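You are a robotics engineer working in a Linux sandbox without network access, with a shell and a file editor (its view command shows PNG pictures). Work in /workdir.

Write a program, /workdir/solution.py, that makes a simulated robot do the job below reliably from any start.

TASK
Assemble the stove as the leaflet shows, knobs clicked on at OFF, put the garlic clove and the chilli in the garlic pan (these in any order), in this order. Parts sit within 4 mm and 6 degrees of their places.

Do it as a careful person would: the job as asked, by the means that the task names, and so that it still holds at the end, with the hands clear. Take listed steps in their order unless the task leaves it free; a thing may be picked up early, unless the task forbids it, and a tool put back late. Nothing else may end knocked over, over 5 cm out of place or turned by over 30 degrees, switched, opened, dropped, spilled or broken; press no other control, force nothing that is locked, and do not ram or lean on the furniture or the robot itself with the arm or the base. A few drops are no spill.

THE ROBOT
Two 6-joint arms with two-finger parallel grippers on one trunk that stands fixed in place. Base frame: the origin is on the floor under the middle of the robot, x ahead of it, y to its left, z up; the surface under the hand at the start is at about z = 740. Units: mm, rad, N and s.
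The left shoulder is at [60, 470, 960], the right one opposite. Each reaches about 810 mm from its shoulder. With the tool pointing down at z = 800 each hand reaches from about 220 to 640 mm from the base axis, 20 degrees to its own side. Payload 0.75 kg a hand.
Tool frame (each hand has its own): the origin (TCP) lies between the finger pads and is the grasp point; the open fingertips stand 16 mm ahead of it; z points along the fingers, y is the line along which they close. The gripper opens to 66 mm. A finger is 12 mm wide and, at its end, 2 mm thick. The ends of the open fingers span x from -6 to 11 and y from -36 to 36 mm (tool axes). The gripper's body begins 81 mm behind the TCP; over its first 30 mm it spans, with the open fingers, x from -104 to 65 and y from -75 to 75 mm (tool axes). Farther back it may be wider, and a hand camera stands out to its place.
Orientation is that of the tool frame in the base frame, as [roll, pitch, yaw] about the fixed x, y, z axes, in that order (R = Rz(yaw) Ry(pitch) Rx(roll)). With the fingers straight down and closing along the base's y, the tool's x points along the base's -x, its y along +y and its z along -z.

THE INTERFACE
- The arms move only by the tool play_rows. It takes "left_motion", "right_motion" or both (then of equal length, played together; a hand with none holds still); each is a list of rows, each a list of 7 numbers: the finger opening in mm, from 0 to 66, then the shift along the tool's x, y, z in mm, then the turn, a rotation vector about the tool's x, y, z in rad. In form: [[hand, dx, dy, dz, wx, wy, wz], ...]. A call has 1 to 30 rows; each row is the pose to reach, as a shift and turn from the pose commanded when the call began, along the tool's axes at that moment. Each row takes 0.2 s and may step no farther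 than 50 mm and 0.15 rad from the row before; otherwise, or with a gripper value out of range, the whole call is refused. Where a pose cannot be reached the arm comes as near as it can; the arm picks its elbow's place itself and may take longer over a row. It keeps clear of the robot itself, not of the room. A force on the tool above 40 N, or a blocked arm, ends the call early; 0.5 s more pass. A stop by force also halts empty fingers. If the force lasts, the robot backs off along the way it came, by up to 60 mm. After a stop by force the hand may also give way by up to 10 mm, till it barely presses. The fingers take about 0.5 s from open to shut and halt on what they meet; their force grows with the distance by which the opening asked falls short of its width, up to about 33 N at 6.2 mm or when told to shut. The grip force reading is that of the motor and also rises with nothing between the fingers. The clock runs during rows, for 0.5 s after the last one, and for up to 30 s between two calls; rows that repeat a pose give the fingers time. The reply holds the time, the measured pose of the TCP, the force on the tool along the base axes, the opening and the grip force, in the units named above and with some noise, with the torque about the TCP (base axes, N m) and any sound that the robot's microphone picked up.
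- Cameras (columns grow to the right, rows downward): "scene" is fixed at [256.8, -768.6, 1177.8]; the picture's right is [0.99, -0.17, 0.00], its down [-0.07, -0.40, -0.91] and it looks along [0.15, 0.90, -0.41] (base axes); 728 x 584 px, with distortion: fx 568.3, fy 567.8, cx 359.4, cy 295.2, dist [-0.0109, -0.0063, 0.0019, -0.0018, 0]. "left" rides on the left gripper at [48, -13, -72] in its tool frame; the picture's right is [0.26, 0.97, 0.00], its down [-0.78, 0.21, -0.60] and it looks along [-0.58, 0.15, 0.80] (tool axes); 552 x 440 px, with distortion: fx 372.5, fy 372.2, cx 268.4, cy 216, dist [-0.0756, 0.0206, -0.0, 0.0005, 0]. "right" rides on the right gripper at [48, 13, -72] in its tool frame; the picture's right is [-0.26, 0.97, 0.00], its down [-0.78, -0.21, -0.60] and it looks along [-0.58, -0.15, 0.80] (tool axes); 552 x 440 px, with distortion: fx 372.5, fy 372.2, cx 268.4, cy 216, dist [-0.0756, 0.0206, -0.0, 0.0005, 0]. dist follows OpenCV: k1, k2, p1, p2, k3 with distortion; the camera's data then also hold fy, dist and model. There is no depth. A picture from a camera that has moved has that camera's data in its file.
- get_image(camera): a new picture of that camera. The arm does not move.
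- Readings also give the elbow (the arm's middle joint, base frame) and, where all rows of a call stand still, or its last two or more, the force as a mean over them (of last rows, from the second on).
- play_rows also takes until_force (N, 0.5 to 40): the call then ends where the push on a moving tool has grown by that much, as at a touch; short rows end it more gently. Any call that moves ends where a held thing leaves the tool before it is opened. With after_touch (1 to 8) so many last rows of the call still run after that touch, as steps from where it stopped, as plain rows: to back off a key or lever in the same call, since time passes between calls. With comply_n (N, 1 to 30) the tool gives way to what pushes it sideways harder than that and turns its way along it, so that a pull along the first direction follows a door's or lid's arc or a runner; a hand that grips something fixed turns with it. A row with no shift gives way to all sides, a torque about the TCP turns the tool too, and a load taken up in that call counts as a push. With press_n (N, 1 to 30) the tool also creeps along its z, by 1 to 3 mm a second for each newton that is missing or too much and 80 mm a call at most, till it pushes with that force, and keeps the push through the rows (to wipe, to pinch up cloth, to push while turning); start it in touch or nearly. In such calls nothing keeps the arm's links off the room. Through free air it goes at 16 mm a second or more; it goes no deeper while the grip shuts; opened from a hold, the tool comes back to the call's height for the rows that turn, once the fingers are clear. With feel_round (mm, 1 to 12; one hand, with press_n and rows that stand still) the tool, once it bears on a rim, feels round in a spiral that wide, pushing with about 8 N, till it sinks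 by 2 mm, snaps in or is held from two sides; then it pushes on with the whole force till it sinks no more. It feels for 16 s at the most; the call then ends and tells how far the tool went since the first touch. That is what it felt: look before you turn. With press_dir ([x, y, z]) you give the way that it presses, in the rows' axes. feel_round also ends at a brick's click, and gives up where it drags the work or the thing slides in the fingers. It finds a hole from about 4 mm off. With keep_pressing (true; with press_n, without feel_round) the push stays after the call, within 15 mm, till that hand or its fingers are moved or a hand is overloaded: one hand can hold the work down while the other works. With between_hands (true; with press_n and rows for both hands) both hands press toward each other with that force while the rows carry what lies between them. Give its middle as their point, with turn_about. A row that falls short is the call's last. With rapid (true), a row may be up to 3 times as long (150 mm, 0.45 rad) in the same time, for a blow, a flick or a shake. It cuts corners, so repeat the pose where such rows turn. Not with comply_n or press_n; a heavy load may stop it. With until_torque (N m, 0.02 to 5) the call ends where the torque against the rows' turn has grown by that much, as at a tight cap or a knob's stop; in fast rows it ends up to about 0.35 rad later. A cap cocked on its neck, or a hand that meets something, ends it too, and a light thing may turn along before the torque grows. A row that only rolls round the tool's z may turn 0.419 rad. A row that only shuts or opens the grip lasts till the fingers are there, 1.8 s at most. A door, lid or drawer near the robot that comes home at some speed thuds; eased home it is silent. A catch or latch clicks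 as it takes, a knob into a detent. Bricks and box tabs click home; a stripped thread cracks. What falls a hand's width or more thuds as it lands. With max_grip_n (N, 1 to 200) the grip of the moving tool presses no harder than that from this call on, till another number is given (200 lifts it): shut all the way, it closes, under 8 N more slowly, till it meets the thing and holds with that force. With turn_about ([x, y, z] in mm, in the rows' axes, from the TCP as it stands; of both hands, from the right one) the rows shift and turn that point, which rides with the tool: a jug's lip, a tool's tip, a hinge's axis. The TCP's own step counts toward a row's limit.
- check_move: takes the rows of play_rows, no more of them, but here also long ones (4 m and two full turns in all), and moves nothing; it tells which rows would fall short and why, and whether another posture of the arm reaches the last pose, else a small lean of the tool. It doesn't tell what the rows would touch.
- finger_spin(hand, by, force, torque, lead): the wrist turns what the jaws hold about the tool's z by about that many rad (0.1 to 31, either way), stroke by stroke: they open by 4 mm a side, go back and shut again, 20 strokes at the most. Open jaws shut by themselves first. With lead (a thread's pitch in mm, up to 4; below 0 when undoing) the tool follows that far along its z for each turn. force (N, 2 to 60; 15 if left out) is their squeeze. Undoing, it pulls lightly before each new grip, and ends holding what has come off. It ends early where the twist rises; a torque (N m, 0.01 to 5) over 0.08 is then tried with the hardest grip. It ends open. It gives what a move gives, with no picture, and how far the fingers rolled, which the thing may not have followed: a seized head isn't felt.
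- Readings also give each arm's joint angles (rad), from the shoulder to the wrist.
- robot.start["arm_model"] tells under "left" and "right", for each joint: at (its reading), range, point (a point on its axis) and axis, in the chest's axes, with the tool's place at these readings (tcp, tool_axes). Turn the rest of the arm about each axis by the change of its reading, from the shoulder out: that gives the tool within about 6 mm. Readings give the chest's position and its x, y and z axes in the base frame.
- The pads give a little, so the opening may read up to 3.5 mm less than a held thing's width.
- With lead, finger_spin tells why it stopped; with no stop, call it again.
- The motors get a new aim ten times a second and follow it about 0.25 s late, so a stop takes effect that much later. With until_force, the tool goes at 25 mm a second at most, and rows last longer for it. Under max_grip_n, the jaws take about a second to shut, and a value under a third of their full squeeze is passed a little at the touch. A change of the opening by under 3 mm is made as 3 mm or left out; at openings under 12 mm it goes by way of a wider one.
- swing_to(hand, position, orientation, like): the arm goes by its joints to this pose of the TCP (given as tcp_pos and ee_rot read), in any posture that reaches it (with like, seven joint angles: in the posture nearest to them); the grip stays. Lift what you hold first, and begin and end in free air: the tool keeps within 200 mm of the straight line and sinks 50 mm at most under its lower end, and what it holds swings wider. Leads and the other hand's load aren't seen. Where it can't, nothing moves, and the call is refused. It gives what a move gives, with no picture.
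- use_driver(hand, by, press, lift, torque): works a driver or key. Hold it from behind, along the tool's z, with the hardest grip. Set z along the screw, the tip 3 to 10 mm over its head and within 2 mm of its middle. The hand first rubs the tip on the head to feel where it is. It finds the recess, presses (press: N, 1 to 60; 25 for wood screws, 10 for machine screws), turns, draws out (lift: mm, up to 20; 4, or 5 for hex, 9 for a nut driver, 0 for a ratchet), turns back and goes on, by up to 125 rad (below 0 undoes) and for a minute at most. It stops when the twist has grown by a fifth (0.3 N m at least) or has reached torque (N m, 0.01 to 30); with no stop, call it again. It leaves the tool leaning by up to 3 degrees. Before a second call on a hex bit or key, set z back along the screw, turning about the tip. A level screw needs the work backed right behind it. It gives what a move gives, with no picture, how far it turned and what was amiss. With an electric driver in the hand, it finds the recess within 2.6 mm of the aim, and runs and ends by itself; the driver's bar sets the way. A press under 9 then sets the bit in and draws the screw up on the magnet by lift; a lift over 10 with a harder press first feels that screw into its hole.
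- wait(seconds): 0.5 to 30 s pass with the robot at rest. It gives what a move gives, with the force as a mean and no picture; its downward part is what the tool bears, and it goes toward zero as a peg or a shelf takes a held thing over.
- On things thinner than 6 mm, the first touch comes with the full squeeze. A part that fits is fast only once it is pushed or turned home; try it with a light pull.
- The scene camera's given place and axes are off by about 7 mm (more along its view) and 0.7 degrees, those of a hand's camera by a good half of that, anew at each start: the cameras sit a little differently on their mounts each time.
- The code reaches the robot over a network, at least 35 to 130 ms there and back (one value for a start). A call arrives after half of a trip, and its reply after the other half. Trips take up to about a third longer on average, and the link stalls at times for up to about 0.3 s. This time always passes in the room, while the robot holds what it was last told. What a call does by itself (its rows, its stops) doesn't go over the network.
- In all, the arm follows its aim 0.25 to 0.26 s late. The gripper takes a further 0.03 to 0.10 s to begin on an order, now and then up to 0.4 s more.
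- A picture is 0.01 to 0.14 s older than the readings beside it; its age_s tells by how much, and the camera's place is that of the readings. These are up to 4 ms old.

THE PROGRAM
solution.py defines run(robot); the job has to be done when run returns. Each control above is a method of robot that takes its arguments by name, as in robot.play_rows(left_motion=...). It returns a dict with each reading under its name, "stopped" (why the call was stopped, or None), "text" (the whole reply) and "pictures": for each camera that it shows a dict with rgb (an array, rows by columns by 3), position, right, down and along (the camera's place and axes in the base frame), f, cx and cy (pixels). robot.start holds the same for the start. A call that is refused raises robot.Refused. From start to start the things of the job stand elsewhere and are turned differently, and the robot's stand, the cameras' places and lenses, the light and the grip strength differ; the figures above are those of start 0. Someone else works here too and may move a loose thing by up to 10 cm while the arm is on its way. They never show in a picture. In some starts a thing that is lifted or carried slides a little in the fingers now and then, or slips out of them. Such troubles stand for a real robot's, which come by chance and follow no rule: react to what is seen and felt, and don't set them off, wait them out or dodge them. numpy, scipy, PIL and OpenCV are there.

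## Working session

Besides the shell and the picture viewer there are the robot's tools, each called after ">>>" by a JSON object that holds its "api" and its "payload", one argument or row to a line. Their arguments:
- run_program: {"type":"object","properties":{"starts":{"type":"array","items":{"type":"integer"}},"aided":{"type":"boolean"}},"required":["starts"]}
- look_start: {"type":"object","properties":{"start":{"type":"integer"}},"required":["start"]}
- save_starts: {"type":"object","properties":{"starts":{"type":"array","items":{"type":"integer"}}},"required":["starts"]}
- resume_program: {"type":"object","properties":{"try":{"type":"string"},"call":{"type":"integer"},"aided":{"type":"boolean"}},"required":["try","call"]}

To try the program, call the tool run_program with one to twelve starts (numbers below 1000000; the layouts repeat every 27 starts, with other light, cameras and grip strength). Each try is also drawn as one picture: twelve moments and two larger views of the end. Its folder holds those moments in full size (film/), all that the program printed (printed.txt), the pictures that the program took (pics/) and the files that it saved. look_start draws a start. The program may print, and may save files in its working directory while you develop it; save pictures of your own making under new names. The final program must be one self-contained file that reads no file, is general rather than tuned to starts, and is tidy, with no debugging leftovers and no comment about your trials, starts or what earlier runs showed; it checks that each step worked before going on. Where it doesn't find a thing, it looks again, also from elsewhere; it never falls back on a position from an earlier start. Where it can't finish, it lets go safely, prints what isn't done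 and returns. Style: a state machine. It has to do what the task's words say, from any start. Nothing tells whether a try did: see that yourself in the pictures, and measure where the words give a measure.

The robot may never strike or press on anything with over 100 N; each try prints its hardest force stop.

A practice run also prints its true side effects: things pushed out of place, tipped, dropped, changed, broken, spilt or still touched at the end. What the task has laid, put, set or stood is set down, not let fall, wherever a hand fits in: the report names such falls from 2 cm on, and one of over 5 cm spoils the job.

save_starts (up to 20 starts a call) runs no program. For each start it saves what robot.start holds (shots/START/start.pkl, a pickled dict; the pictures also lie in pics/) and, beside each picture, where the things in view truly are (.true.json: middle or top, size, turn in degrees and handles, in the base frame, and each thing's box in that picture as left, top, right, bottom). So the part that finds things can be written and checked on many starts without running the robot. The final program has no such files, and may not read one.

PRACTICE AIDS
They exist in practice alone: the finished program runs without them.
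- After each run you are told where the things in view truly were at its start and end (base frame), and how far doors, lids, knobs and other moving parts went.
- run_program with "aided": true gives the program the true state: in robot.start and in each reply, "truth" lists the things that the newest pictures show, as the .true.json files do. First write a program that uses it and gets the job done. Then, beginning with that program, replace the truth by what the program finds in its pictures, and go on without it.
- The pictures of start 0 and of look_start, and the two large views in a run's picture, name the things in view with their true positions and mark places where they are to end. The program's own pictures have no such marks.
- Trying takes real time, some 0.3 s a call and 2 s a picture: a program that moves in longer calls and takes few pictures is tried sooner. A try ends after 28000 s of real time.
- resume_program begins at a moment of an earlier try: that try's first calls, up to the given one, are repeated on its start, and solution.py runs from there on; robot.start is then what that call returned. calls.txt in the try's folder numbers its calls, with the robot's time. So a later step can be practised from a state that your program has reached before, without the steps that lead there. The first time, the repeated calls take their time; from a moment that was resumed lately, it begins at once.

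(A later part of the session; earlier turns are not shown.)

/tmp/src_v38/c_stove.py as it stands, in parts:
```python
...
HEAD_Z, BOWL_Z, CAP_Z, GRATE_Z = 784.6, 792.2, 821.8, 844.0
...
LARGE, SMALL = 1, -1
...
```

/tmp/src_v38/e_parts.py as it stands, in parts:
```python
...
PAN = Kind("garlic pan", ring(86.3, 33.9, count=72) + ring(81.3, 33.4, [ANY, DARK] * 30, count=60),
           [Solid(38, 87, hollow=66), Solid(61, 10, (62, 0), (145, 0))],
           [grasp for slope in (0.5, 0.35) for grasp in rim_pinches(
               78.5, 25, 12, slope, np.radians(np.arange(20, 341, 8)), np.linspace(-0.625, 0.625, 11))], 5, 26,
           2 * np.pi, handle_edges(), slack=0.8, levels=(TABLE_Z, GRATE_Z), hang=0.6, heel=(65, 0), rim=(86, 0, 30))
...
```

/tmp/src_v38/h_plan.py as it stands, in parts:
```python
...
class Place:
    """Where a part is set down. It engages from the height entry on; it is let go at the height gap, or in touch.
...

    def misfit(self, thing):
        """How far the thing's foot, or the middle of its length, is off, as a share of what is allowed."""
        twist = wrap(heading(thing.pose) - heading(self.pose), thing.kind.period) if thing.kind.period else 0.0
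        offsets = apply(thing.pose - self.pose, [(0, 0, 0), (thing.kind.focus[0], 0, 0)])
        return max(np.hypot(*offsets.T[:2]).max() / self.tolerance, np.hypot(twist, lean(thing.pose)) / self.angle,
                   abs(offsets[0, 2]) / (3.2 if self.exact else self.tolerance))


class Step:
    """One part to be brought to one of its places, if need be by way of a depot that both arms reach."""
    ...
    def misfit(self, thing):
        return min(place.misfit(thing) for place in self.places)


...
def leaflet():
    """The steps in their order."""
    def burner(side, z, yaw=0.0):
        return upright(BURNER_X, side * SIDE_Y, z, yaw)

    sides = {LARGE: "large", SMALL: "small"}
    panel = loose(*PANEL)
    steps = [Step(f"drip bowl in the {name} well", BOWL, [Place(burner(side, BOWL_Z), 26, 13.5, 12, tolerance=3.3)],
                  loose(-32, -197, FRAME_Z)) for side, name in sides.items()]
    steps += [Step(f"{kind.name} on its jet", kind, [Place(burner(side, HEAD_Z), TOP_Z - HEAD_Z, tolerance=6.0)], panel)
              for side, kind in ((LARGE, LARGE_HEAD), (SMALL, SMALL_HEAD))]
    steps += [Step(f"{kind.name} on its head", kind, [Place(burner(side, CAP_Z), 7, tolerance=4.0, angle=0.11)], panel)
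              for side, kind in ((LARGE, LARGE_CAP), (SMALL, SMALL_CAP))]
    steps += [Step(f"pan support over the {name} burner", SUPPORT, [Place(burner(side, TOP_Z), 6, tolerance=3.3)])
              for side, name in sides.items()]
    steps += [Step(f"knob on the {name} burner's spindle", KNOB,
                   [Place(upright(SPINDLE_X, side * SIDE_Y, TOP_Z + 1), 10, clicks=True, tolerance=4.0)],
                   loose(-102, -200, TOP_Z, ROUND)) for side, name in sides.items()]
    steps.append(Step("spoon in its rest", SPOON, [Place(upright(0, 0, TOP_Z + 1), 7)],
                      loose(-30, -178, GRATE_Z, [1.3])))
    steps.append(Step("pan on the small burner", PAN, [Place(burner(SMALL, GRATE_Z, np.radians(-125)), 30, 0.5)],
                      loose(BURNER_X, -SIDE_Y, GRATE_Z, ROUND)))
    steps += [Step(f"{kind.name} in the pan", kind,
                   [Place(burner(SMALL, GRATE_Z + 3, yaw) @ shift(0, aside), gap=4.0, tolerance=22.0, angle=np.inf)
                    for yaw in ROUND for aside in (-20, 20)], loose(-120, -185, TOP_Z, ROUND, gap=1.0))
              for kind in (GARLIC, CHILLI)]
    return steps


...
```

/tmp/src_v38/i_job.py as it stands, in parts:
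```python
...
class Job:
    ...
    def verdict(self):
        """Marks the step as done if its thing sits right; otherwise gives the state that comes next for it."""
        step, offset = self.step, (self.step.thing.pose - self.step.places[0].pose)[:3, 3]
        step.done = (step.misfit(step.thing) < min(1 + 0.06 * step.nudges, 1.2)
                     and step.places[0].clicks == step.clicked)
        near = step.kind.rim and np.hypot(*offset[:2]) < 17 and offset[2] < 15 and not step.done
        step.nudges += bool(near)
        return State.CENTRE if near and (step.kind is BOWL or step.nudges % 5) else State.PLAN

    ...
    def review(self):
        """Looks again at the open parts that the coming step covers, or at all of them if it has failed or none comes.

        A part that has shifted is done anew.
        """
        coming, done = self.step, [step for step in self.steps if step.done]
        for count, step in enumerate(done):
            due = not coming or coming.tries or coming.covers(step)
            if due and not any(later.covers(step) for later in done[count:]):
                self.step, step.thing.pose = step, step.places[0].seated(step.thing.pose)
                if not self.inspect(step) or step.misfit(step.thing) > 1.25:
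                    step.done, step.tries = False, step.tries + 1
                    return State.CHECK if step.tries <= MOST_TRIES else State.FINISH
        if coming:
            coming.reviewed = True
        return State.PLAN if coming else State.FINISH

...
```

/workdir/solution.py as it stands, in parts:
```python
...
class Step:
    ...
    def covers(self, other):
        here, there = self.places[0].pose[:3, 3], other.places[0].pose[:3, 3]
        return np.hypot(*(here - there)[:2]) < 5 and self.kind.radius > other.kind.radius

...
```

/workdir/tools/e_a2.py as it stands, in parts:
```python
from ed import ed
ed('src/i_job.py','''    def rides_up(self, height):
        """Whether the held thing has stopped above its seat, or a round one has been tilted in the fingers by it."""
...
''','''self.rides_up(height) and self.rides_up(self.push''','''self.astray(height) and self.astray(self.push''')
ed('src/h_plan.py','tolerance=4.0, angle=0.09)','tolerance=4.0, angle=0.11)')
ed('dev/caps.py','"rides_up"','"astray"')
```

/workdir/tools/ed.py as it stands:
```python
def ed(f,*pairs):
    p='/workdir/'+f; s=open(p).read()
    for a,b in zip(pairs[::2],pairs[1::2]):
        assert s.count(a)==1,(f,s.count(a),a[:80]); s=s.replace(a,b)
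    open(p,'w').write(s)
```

```bash
cd /workdir/tools; cat > e_a3.py <<'EOF'
from ed import ed
ed('src/h_plan.py','''    def misfit(self, thing):
        return min(place.misfit(thing) for place in self.places)
''','''    def misfit(self, thing):
        """The thing's misfit at the nearest place; what is allowed grows a little with each nudge that it needed."""
        return min(place.misfit(thing) for place in self.places) / min(1 + 0.05 * self.nudges, 1.35)
''','''    steps.append(Step("pan on the small burner", PAN, [Place(burner(SMALL, GRATE_Z, np.radians(-125)), 30, 0.5)],
''','''    steps.append(Step("pan on the small burner", PAN,
                      [Place(burner(SMALL, GRATE_Z, np.radians(-125)), 30, 0.5, tolerance=2.3)],
''')
ed('src/i_job.py','''        step.done = (step.misfit(step.thing) < min(1 + 0.06 * step.nudges, 1.2)
                     and step.places[0].clicks == step.clicked)
''','''        step.done = step.misfit(step.thing) < 1 and step.places[0].clicks == step.clicked
''')
EOF
python e_a3.py; cd ..; ./build.sh; awk 'length>120' src/*.py; cat src/a_geometry.py src/b_vision.py src/c_stove.py
```

```text
2001 solution.py
"""Assembles the two-burner table stove as its leaflet shows and puts garlic and chilli in the pan.

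Units are mm and rad; poses are 4 x 4 matrices in the base frame unless named otherwise.
"""
import copy
import enum
import itertools

import cv2
import numpy as np
from scipy.optimize import least_squares
from scipy.spatial.transform import Rotation


# ---------------------------------------------------------------- geometry

def shift(x=0.0, y=0.0, z=0.0):
    pose = np.eye(4)
    pose[:3, 3] = x, y, z
    return pose


def turn(x=0.0, y=0.0, z=0.0):
    pose = np.eye(4)
    pose[:3, :3] = cv2.Rodrigues(np.array([x, y, z], float))[0]
    return pose


def from_vector(vector):
    """Pose from three shifts and a rotation vector."""
    pose = turn(*vector[3:])
    pose[:3, 3] = vector[:3]
    return pose


def to_vector(pose):
    return np.r_[pose[:3, 3], Rotation.from_matrix(pose[:3, :3]).as_rotvec()]


def inverse(pose):
    back = np.eye(4)
    back[:3, :3] = pose[:3, :3].T
    back[:3, 3] = -pose[:3, :3].T @ pose[:3, 3]
    return back


def apply(pose, points):
    return np.asarray(points, float) @ pose[:3, :3].T + pose[:3, 3]


def moved(pose, offset):
    """The pose shifted along the base axes."""
    return shift(*offset) @ pose


def blend(start, end, part):
    step = to_vector(inverse(start) @ end)
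    return start @ from_vector(step * part)


def heading(pose):
    return np.arctan2(pose[1, 0], pose[0, 0])


def lean(pose):
    """Angle between a thing's own z axis and the vertical."""
    return np.arccos(np.clip(pose[2, 2], -1, 1))


def rocked(point, way, angle):
    """A turn about a level line through the point, by which what lies along this way sinks."""
    return shift(*point) @ turn(*angle * np.cross([0, 0, 1], way)) @ shift(*-point)


def upright(x, y, z, yaw=0.0):
    return shift(x, y, z) @ turn(z=yaw)


def headings(yaws):
    return [turn(z=yaw) for yaw in yaws]


def box_points(xs, ys, zs):
    return np.array(list(itertools.product(xs, ys, zs)), float)


def wrap(angle, period=2 * np.pi):
    return (angle + period / 2) % period - period / 2


def unit(vectors):
    return vectors / (np.linalg.norm(vectors, axis=-1, keepdims=True) + 1e-9)


UP = np.array([0.0, 0.0, 1.0])
DOWN = np.diag([-1.0, 1.0, -1.0, 1.0])


# ---------------------------------------------------------------- arm kinematics

UPPER_ARM = np.array([60.0, 0.0, 300.0])
FOREARM = 300.0
HAND = 199.8
FLANGE = turn(y=np.pi / 2)
JOINT_LOW = np.array([-2.9, -1.7, 0.40, -2.2, 0.25, -2.95])
JOINT_HIGH = np.array([2.9, 1.15, 2.72, 2.2, 2.08, 2.95])
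BENT_ELBOW = 0.72


def shoulder(mirror):
    return np.array([60.0, -470.0 * mirror, 960.0])


def forward(mirror, joints):
    """Tool pose at these joint angles; mirror is 1 for the right arm and -1 for the left."""
    return (shift(*shoulder(mirror)) @ turn(z=mirror * joints[0]) @ turn(y=joints[1]) @ shift(*UPPER_ARM)
            @ turn(y=joints[2] - np.pi / 2) @ shift(FOREARM) @ turn(x=mirror * joints[3])
            @ turn(y=joints[4]) @ turn(x=mirror * joints[5]) @ shift(HAND) @ FLANGE)


def backward(mirror, pose):
    """Joint angles for a tool pose with the elbow up; the arm is stretched if the pose is too far."""
    wrist = pose[:3, 3] - HAND * pose[:3, 2] - shoulder(mirror)
    bearing = np.arctan2(wrist[1], wrist[0])
    upper = np.linalg.norm(UPPER_ARM)
    crank = np.arctan2(UPPER_ARM[0], UPPER_ARM[2])
    bend = np.arccos(np.clip((wrist @ wrist - upper ** 2 - FOREARM ** 2) / (2 * upper * FOREARM), -1, 1))
    rise = (np.arctan2(wrist[2], np.hypot(wrist[0], wrist[1]))
            + np.arctan2(FOREARM * np.sin(bend), upper + FOREARM * np.cos(bend)))
    rest = (turn(z=bearing) @ turn(y=bend - rise)).T[:3, :3] @ pose[:3, :3] @ FLANGE[:3, :3].T
    return np.array([mirror * bearing, np.pi / 2 - rise - crank, bend + crank,
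                     mirror * np.arctan2(rest[1, 0], -rest[2, 0]), np.arccos(np.clip(rest[0, 0], -1, 1)),
                     mirror * np.arctan2(rest[0, 1], rest[0, 2])])


def loads(joints):
    """Roughly the torque in N m that the arm's own weight puts on each joint."""
    _, lift, bend, roll, nod, _ = joints
    slope = lift + bend - np.pi / 2
    elbow = 3.75 * np.cos(slope) + 0.7 * (np.cos(slope) * np.cos(nod) - np.sin(slope) * np.cos(roll) * np.sin(nod))
    return np.array([0, elbow + 1.3 * np.cos(lift) + 6.5 * np.sin(lift), elbow,
                     -0.7 * np.cos(slope) * np.sin(roll) * np.sin(nod),
                     0.7 * (np.cos(slope) * np.cos(roll) * np.cos(nod) - np.sin(slope) * np.sin(nod)), 0])


def within_limits(joints):
    return bool(np.all(joints > JOINT_LOW) and np.all(joints < JOINT_HIGH))


# ---------------------------------------------------------------- edge models and their fit to pictures

ANY, LIGHT, DARK, WARM, COLD, CREAM = 0, 1, -1, 2, -2, 3
FAINT, GLARE = 0.02, 233
WARMTH, CREAMINESS = TINTS = np.array([[1, -0.35, -0.65], [0.35, 0.9, -0.85]], np.float32)


class Edges:
    """Points on a thing's edges, in its own frame.

    Each has a direction, a kind (the side to its left as seen from above is LIGHT, DARK, WARM, COLD, CREAM or
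    ANY) and the normal of a face that has to be turned to the camera for it to show. A point with a girth lies on the
    axis of a round rod and shows that far to its left.
    """

    def __init__(self, points, directions, kinds, faces=(0, 0, 1), girths=0.0):
        self.points = np.asarray(points, float)
        self.directions, self.faces = (np.broadcast_to(np.asarray(each, float), self.points.shape)
                                       for each in (directions, faces))
        self.kinds, self.girths = (np.broadcast_to(each, len(self.points)) for each in (kinds, girths))

    def __add__(self, other):
        return joined([self, other])

    def __getitem__(self, chosen):
        return Edges(*(array[chosen] for array in self.arrays()))

    def arrays(self):
        return self.points, self.directions, self.kinds, self.faces, self.girths

    def at(self, pose):
        axes = pose[:3, :3].T
        return Edges(apply(pose, self.points), self.directions @ axes, self.kinds, self.faces @ axes, self.girths)

    def seen_from(self, eye):
        left = unit(np.cross(self.directions, self.points - eye))
        return Edges(self.points + self.girths[:, None] * left, self.directions, self.kinds, self.faces)


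class Figure(Edges):
    """The outline of a body of convex pieces, each given by its corners, from whichever side it is seen.

    The body is of this kind; details are further edges on its faces.
    """

    COUNT = 72

    def __init__(self, pieces, kind, *details):
        self.pieces, self.kind, self.details = pieces, kind, details
        super().__init__(*self.seen_from(np.array([0, 0, 300.0])).arrays())

    def seen_from(self, eye):
        axes = np.linalg.svd([eye])[2]
        across = np.array([axes[1], np.cross(unit(eye), axes[1])]).T

        def flat(points):
            return (points @ across / (1 - points @ eye / (eye @ eye))[:, None]).astype(np.float32)

        hulls = [piece[cv2.convexHull(flat(piece), returnPoints=False)[:, 0]] for piece in self.pieces]
        lines = []
        for hull in hulls:
            ends = np.r_[hull, hull[:1]]
            lengths = np.r_[0, np.linalg.norm(np.diff(flat(ends), axis=0), axis=1).cumsum()]
            places = np.arange(0, lengths[-1], 1.5)
            points = np.stack([np.interp(places, lengths, axis) for axis in ends.T], 1)
            ways = unit(np.diff(ends, axis=0))[np.searchsorted(lengths, places, "right") - 1]
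            others = [flat(other) for other in hulls if other is not hull]
            outside = [all(cv2.pointPolygonTest(other, point, True) < 0.3 for other in others)
                       for point in flat(points).tolist()]
            lines.append(Edges(points, ways, self.kind, eye)[np.array(outside)])
        outline = joined(lines)
        return joined([outline[np.linspace(0, len(outline.points) - 1, self.COUNT).astype(int)], *self.details])


def joined(pieces):
    return Edges(*map(np.concatenate, zip(*(piece.arrays() for piece in pieces))))


def path(corners, z=None, kind=ANY, step=4.0, face=(0, 0, 1), closed=False):
    corners = np.array(corners, float)
    if z is not None:
        corners = np.c_[corners, np.full(len(corners), z)]
    if closed:
        corners = np.r_[corners, corners[:1]]
    pieces = []
    for start, end in zip(corners, corners[1:]):
        count = max(1, round(np.linalg.norm(end - start) / step))
        parts = (np.arange(count)[:, None] + 0.5) / count
        pieces.append(Edges(start + (end - start) * parts, unit(end - start), kind, face))
    return joined(pieces)


def rod(start, end, radius, kind=ANY, step=4.0):
    """Both outlines of a round rod that is of this kind."""
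    axis = path([start, end], step=step)
    return joined(Edges(axis.points, axis.directions, -side * kind, girths=side * radius) for side in (1, -1))


def rounded(corners, z, kind, step=2.5):
    """The outline of a body with a rounded edge; corners are (x, y, rounding), counter-clockwise."""
    line = path(corners, step=step, closed=True)
    along = unit(line.directions * [1, 1, 0])
    roundings = line.points[:, 2]
    core = line.points * [1, 1, 0] + [0, 0, z] + np.cross([0, 0, 1], along) * roundings[:, None]
    return Edges(core, along, kind, girths=-roundings)


def ring(radius, z, kind=ANY, outward=0.0, up=1.0, count=48):
    """A level circle, inside to the left; outward and up give the face that it belongs to."""
    angles = np.arange(count) * 2 * np.pi / count
    radial = np.c_[np.cos(angles), np.sin(angles), np.zeros(count)]
    return Edges(radial * radius + [0, 0, z], np.cross([0, 0, 1], radial), kind, radial * outward + [0, 0, up])


def rounded_ring(radius, z, rounding, kind, count):
    core = ring(radius - rounding, z, count=count)
    return Edges(core.points, core.directions, kind, girths=-rounding)


class Match:
    """A fitted pose with its information matrix; for each view and edge point, whether the point faces the
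    camera, whether it is in view, and the strength of the edge that lies where it should."""

    def __init__(self, pose, information, facing, visible, strengths):
        self.pose, self.information = pose, information
        self.facing, self.visible, self.strengths = facing, visible, strengths
        self.seen, self.found = self.shares(slice(None), FAINT)

    def shares(self, points, contrast):
        """The share of these points that is in view, and the share of that which shows with this contrast."""
        visible = self.visible[:, points].sum()
        found = np.minimum(self.strengths[:, points] / contrast, 1).sum()
        return visible / max(self.facing[:, points].sum(), 1), found / max(visible, 1)


class View:
    """One picture and the pose of the camera that took it."""

    def __init__(self, picture, pose):
        self.pose = pose
        self.light = cv2.GaussianBlur(picture["rgb"].astype(np.float32) ** 2, (0, 0), 0.8)
        self.rgb = np.sqrt(self.light)
        self.tones = np.log(self.rgb + 25)
        self.lens = np.array([[picture["f"], 0, picture["cx"]], [0, picture["fy"], picture["cy"]], [0, 0, 1]])
        self.distortion = np.array(picture["dist"], float)
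        self.clear = np.zeros(self.rgb.shape[:2], np.float32)
        self.clear[2:-2, 2:-2] = 1

    def project(self, points):
        local = apply(inverse(self.pose), points)
        depth = np.maximum(local[..., 2], 1.0)
        x, y = local[..., 0] / depth, local[..., 1] / depth
        k1, k2, p1, p2 = self.distortion[:4]
        square = np.minimum(x * x + y * y, 1.6)
        gain = 1 + k1 * square + k2 * square * square
        bent = np.stack([x * gain + 2 * p1 * x * y + p2 * (square + 2 * x * x),
                         y * gain + p1 * (square + 2 * y * y) + 2 * p2 * x * y], -1)
        pixels = np.clip(bent * np.diag(self.lens)[:2] + self.lens[:2, 2], -9999, 9999)
        return np.where(local[..., 2:] > 1, pixels, -9999)

    @staticmethod
    def sample(image, pixels):
        grid = pixels.astype(np.float32).reshape(len(pixels), -1, 2)
        values = cv2.remap(image, grid, None, cv2.INTER_LINEAR, borderMode=cv2.BORDER_REPLICATE)
        return values.reshape(pixels.shape[:-1] + image.shape[2:])

    def shows(self, points):
        return self.sample(self.clear, self.project(points)) > 0.99

    def off_hue(self, pixels, hue):
        """Which pixels show ratios of red to green and to blue beyond these bounds; glare may pale a colour."""
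        colours = self.sample(self.rgb, pixels) + 8
        ratios, glare = colours[..., :1] / colours[..., 1:], colours[..., 1:2] > GLARE
        return ((ratios < hue[0]) & ~glare | (ratios > hue[1])).any(-1) & (self.sample(self.clear, pixels) > 0.99)

    def without(self, hulls, margin=4):
        """This view with the parts left out that lie behind these sets of points."""
        view = copy.copy(self)
        view.clear = self.clear.copy()
        for points in hulls:
            points = points[apply(inverse(self.pose), points)[:, 2] > 5]
            if len(points) >= 3:
                outline = cv2.convexHull(self.project(points).round().astype(np.int32))
                cv2.fillConvexPoly(view.clear, outline, 0)
                cv2.polylines(view.clear, [outline], True, 0, 2 * margin)
        return view

    def facing(self, edges):
        return (unit(self.pose[:3, 3] - edges.points) * unit(edges.faces)).sum(1) > 0.1

    def trace(self, edges, reach):
        """Seeks each edge point across its direction: pixels, normals, which are in view, strengths."""
        pixels = self.project(edges.points)
        along = unit(self.project(edges.points + 0.5 * edges.directions) - pixels)
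        normals = np.c_[along[:, 1], -along[:, 0]]
        steps = np.arange(-reach - 1, reach + 1.1, 0.5)
        line = pixels[:, None] + normals[:, None] * steps[:, None]
        profile = sum(self.sample(self.light, line + aside * along[:, None]) for aside in (-1.2, 0, 1.2)) / 3
        level = cv2.dilate(profile, np.ones((1, 13)))[:, 1:-1]
        slope = (profile[:, 2:] - profile[:, :-2]) / (2 * level + 50 * np.sqrt(level) + 100)
        kinds = edges.kinds[:, None]
        tint = np.einsum("psc,pc->ps", np.log(np.sqrt(profile) + 25), np.where(kinds == CREAM, CREAMINESS, WARMTH))
        signed = np.sign(kinds) * np.where(np.abs(kinds) >= WARM, tint[:, 2:] - tint[:, :-2], slope.mean(2))
        strength = np.where(kinds == ANY, np.sqrt((slope ** 2).mean(2)), signed)
        steps, clear = steps[1:-1], self.sample(self.clear, line[:, 1:-1]) > 0.99
        peaks = np.zeros(strength.shape, bool)
        peaks[:, 1:-1] = (strength[:, 1:-1] >= strength[:, 2:]) & (strength[:, 1:-1] > strength[:, :-2])
        merit = np.where(peaks & clear & (strength > FAINT),
                         np.sqrt(np.abs(strength)) * np.exp(-0.5 * (steps / reach) ** 2), 0)
        rows, best = np.arange(len(pixels)), np.clip(merit.argmax(1), 1, len(steps) - 2)
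        before, top, after = (strength[rows, best + k] for k in (-1, 0, 1))
        bend = np.minimum(before - 2 * top + after, -1e-9)
        offsets = steps[best] + np.clip(0.25 * (before - after) / bend, -0.5, 0.5)
        seen = self.facing(edges) & clear[:, len(steps) // 2]
        return pixels + normals * offsets[:, None], normals, seen, top * seen * (merit[rows, best] > 0)

    def locate(self, edges, spread, reaches):
        """Refines the camera's own pose by edges that are known to stand still."""
        match = fit([self], edges.at(inverse(self.pose)), self.pose, spread, reaches)
        match.pose = self.pose @ inverse(match.pose) @ self.pose
        return match

    def plan(self, centre, z, radius, cell):
        """Pixels of a level square as seen from above; rows run along x and columns along y."""
        steps = np.arange(-round(radius / cell), round(radius / cell) + 1) * cell
        return self.project(np.stack(np.broadcast_arrays(centre[0] + steps[:, None], centre[1] + steps, z), -1))

    def edge_fields(self, centre, z, radius, cell):
        """For such a square: where it is in view, its edges by doubled angle, its steps of light and of each tint."""
        pixels = self.plan(centre, z, radius, cell)
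        clear = cv2.erode((self.sample(self.clear, pixels) > 0.99).astype(np.float32), np.ones((3, 3)))
        tones = cv2.GaussianBlur(self.sample(self.tones, pixels), (0, 0), 0.7)
        dx, dy = np.gradient(tones, axis=(0, 1))
        gain = clear / ((dx * dx + dy * dy).mean(2) + 0.03 ** 2)
        fields = [(dx * dx - dy * dy).mean(2) * gain, (2 * dx * dy).mean(2) * gain]
        fields += [slope.mean(2) * np.sqrt(gain) for slope in (dx, dy)]
        for slopes in ((dx @ tint, dy @ tint) for tint in TINTS):
            fields += [slope * clear / np.hypot(np.hypot(*slopes), 0.03) for slope in slopes]
        return [clear] + [cv2.GaussianBlur(field, (0, 0), 0.7) for field in fields]

    def search(self, edges, centre, radius, stances, cell, count=6, share=0.7, hue=None):
        """The likeliest poses, within radius of centre, of a thing that lies in one of the stances at that height."""
        patterns = []
        for stance in stances:
            pattern = edges.seen_from(apply(inverse(stance), self.pose[:3, 3] - centre)).at(stance)
            patterns.append(pattern[(unit(pattern.faces)[:, 2] > 0.3) & (np.abs(pattern.directions[:, 2]) < 0.7)])
        points = joined(patterns).points
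        if not len(points):
            return []
        border = int(np.linalg.norm(points[:, :2], axis=1).max() / cell) + 2
        half = max(1, round(radius / cell))
        size = 2 * half + 1
        fields = {level: self.edge_fields(centre, centre[2] + 2 * level, (half + border) * cell, cell)
                  for level in set(np.round(points[:, 2] / 2))}
        scores = np.zeros((len(stances), size, size), np.float32)
        for score, pattern in zip(scores, patterns):
            seen = np.zeros_like(score)
            corners = np.round(pattern.points[:, :2] / cell).astype(int) + border
            for (row, column), (ny, nx, _), kind, level in zip(corners, unit(pattern.directions * [1, -1, 0]).tolist(),
                                                                pattern.kinds, np.round(pattern.points[:, 2] / 2)):
                clear, cosine, sine, *steps = (field[row:row + size, column:column + size] for field in fields[level])
                if kind == ANY:
                    score += (nx * nx - ny * ny) * cosine + 2 * nx * ny * sine
                else:
                    along_x, along_y = steps[2 * abs(kind) - 2:2 * abs(kind)]
                    score += float(np.sign(kind)) * (nx * along_x + ny * along_y)
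                seen += clear
            score /= np.maximum(seen, share * len(corners) + 1e-3)
        if hue:
            wrong = self.off_hue(self.plan(centre, centre[2] + points[:, 2].mean(), half * cell, cell), hue)
            scores *= cv2.blur(wrong.astype(np.float32), (5, 5)) < 0.7
        poses, apart, crowd = [], max(2, border // 4), np.zeros((size, size))
        for _ in range(count):
            k, row, column = np.unravel_index(scores.argmax(), scores.shape)
            if scores[k, row, column] < 0.15:
                break
            poses.append(moved(stances[k], np.add(centre, [(row - half) * cell, (column - half) * cell, 0])))
            alike = np.linalg.norm((np.array(stances) - stances[k])[:, :3, :3], axis=(1, 2)) < 0.7
            rows, columns = (slice(max(0, middle - apart), middle + apart + 1) for middle in (row, column))
            crowd[rows, columns] += 1
            scores[alike, rows, columns] = scores[:, crowd > 4] = 0
        return poses


def fit(views, edges, pose, spread, reaches, start=(0,) * 6):
    """Refines a thing's pose; spread is how far it may be off, as three shifts and three turns of its own.

    A seventh unknown is by how many pixels light and warm patches look wider than they are.
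    """
    prior = np.diag(1 / np.square(np.r_[spread, reaches[-1] / 2]))
    change, sides = np.r_[start, 0.0], np.sign(edges.kinds)
    for reach in reaches:
        now = pose @ from_vector(change[:6])
        shown = [edges.seen_from(apply(inverse(now), view.pose[:3, 3])) for view in views]
        traces = [view.trace(each.at(now), reach) for view, each in zip(views, shown)]
        pixels, normals, seen, strengths = map(np.array, zip(*traces))

        def misses(vector):
            there = pose @ from_vector(vector[:6])
            places = np.array([view.project(apply(there, each.points)) for view, each in zip(views, shown)])
            return (((places - pixels) * normals).sum(2) + vector[6] * sides).ravel()

        miss = misses(change)
        slopes = np.stack([(misses(change + 1e-4 * axis) - miss) / 1e-4 for axis in np.eye(7)], 1)
        for scale in (reach, reach / 2, reach / 3, reach / 3):
            weights = (strengths.ravel() > 0) / (1 + (miss / scale) ** 2) ** 2 / (0.4 + reach / 4) ** 2
            information = slopes.T @ (slopes * weights[:, None])
            change = change - np.linalg.solve(information + prior, slopes.T @ (weights * miss) + prior @ change)
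            miss = misses(change)
    pose = pose @ from_vector(change[:6])
    facing = np.array([view.facing(each.at(pose)) for view, each in zip(views, shown)])
    information = information[:6, :6] - np.outer(information[6, :6], information[6, :6]) / (information + prior)[6, 6]
    return Match(pose, information, facing | seen, seen, strengths * (np.abs(miss) < 0.6 * reach).reshape(seen.shape))


# ---------------------------------------------------------------- the stove body and the hand

TABLE_Z, TRAY_Z, TOP_Z, FRAME_Z = 740.0, 744.0, 810.0, 815.0
HEAD_Z, BOWL_Z, CAP_Z, GRATE_Z = 784.6, 792.2, 821.8, 844.0
HALF_DEPTH, HALF_WIDTH = 140.0, 240.0
BURNER_X, SPINDLE_X, SIDE_Y = 35.0, -104.0, 130.0
PANEL = (-102.0, -195.0, TOP_Z)
LARGE, SMALL = 1, -1


def strokes(lines, y=0.0):
    """Both edges of the printed strokes along these lines."""
    middle = joined(path(line, TOP_Z + 0.3, step=2.0) for line in lines).at(shift(-0.15, y + 0.1))
    left = 0.55 * np.cross([0, 0, 1], middle.directions)
    return joined(Edges(middle.points + kind * left, middle.directions, kind, (0, 0, 1)) for kind in (LIGHT, DARK))


def oval(x, y, height, width):
    return [(x + height * np.cos(a), y + width * np.sin(a)) for a in np.linspace(0, 2 * np.pi, 13)]


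DIAL_LETTERS = [oval(-74.6, 6.6, 3.0, 2.9), [(-78, 1.2), (-71.6, 1.2), (-71.6, -3.4)],
                [(-78, -4.9), (-71.6, -4.9), (-71.6, -9.6)], [(-107.5, 35.3), (-99.3, 35.3)],
                [(-107.5, 30.0), (-99.3, 30.0)], [(-107.5, 26.2), (-99.3, 26.2)], [(-103.5, 34), (-103.5, 31.3)],
                [(-127.3, 5.7), (-133.4, 5.7), (-133.4, 1.3)], oval(-130.7, -3.1, 2.9, 2.7)]
NAME_LETTERS = [[(-99.8, 90.0), (-106.6, 90.0), (-106.6, 85.0)], [(-107, 83.5), (-100, 80.6), (-107, 77.7)],
                [(-107, 75.0), (-100.3, 75.0), (-100.3, 71.0)],
                [(-106.6, 53), (-106.6, 58.1), (-100.3, 58.1), (-100.3, 53)],
                [(-107, -177.4), (-100, -177.4)], [(-107, -183.6), (-100, -183.6)],
                [(-107, -186.4), (-100, -189.4), (-107, -192.5)], [(-99.8, -195.2), (-106.8, -195.2), (-106.8, -200)],
                [(-99.8, -202.0), (-106.8, -202.0), (-106.8, -207)]]
LETTERING = strokes(DIAL_LETTERS, SIDE_Y) + strokes(DIAL_LETTERS, -SIDE_Y) + strokes(NAME_LETTERS)


def rectangle(half_x, half_y):
    return [(half_x, half_y), (-half_x, half_y), (-half_x, -half_y), (half_x, -half_y)]


def circle(radius, z, count=16):
    return ring(radius, z, count=count).points


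CORNERS = rectangle(HALF_DEPTH - 0.2, HALF_WIDTH - 0.2)
OUTLINE = joined(path([CORNERS[k], CORNERS[(k + 1) % 4]], TOP_Z, LIGHT, 6.0, face)
                 for k, face in enumerate([(0, 0.8, 1), (0, 0, 1), (0, -0.8, 1), (1, 0, 0.9)]))
WELL = path(circle(68.2, TOP_Z), kind=DARK, step=6.5, closed=True)
STOVE = OUTLINE + WELL.at(shift(BURNER_X, SIDE_Y)) + WELL.at(shift(BURNER_X, -SIDE_Y))

OPEN = 66.0
PADS_X, TIPS_Z = 1.8, 14.0
MOUNTS = {"left": from_vector(np.array([47.2, -12.65, -72.95, -0.5439, -0.4186, 1.2643])),
          "right": from_vector(np.array([47.1, 12.65, -72.25, -0.4483, -0.5823, 1.7593]))}
FINGER_OUTLINE = np.array([(12.0, 11.8, -6.4), (7.4, 1.2, 16.8), (-2.8, 0.9, 16.1), (-16.4, 4.5, -23.4)])
FINGER_HULL = np.r_[FINGER_OUTLINE, [(19, 28, -40), (19, 5, -40), (-23, 6, -42), (-23, 30, -42), (29, 7, -62),
                                     (29, 28, -62), (-28, 9, -75), (-28, 28, -75)]]


def finger_pair(points, opening):
    return [(points + [0, opening / 2, 0]) * [1, side, 1] for side in (1, -1)]


def finger_edges(opening):
    return joined(path(outline, kind=kind, step=1.6, face=(0.5, 0, -1))
                  for outline, kind in zip(finger_pair(FINGER_OUTLINE, opening), (DARK, LIGHT)))
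```

```bash
cd /workdir/tools; cat > e_a4.py <<'EOF'
from ed import ed
ed('src/a_geometry.py','''Units are mm and rad; poses are 4 x 4 matrices in the base frame unless named otherwise.
''','''Units are mm and rad. Poses are 4 x 4 matrices; once the stove is found they are given in its frame, whose origin
lies on the floor under its middle, with x toward its back and y toward the large burner.
''','''    """The pose shifted along the base axes."""''','''    """The pose shifted along the axes of the frame that it is given in."""''')
ed('src/i_job.py','''        """Looks again at the open parts that the coming step covers, or at all of them if it has failed or none comes.

        A part that has shifted is done anew.
        """''','''        """Looks again at the open parts that the coming step covers; a part that has shifted is done anew.

        All open parts are looked at when that step has failed, when the stove is complete and at the end.
        """''','''            due = not coming or coming.tries or coming.covers(step)
''','''            due = not coming or coming.tries or coming.covers(step) or done[-1].kind is PAN
''')
EOF
python e_a4.py; cd ..; ./build.sh; awk 'length>120' src/*.py; ls runs/038_start207 runs/025_start100; head -c 600 runs/025_start100/calls.txt; python3 -m pyflakes solution.py 2>&1 | head
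```

```text
2002 solution.py
runs/025_start100:
calls.txt
film
film.png
pics
printed.txt
solution.py

runs/038_start207:
calls.txt
film
film.png
log.pkl
out.txt
pics
printed.txt
solution.py
1 0.8 s swing_to
2 1.5 s swing_to
3 3.6 s play_rows
4 5.2 s play_rows
5 5.2 s get_image
6 7.2 s play_rows
7 7.2 s get_image
8 11.8 s play_rows
9 11.9 s get_image
10 16.6 s play_rows
11 16.7 s get_image
12 20.4 s play_rows
13 20.5 s get_image
14 23.8 s play_rows
15 23.9 s get_image
16 30.4 s play_rows
17 32.8 s play_rows
18 32.8 s get_image
19 36.8 s play_rows
20 36.8 s get_image
21 40.4 s play_rows
22 40.4 s get_image
23 47.0 s play_rows
24 48.1 s play_rows
25 48.2 s get_image
26 51.3 s play_rows
27 51.4 s get_image
28 58.0 s play_rows
29 61.3 s play_rows
30 61.4 s get_image
31 70.0 s play_row
python3.13: No module named pyflakes
```

```bash
cd /workdir; rm -rf /tmp/src_v39; cp -r src /tmp/src_v39; cp solution.py /tmp/solution_v39.py; grep -c "truth\|open(" solution.py
```

```text
0
```

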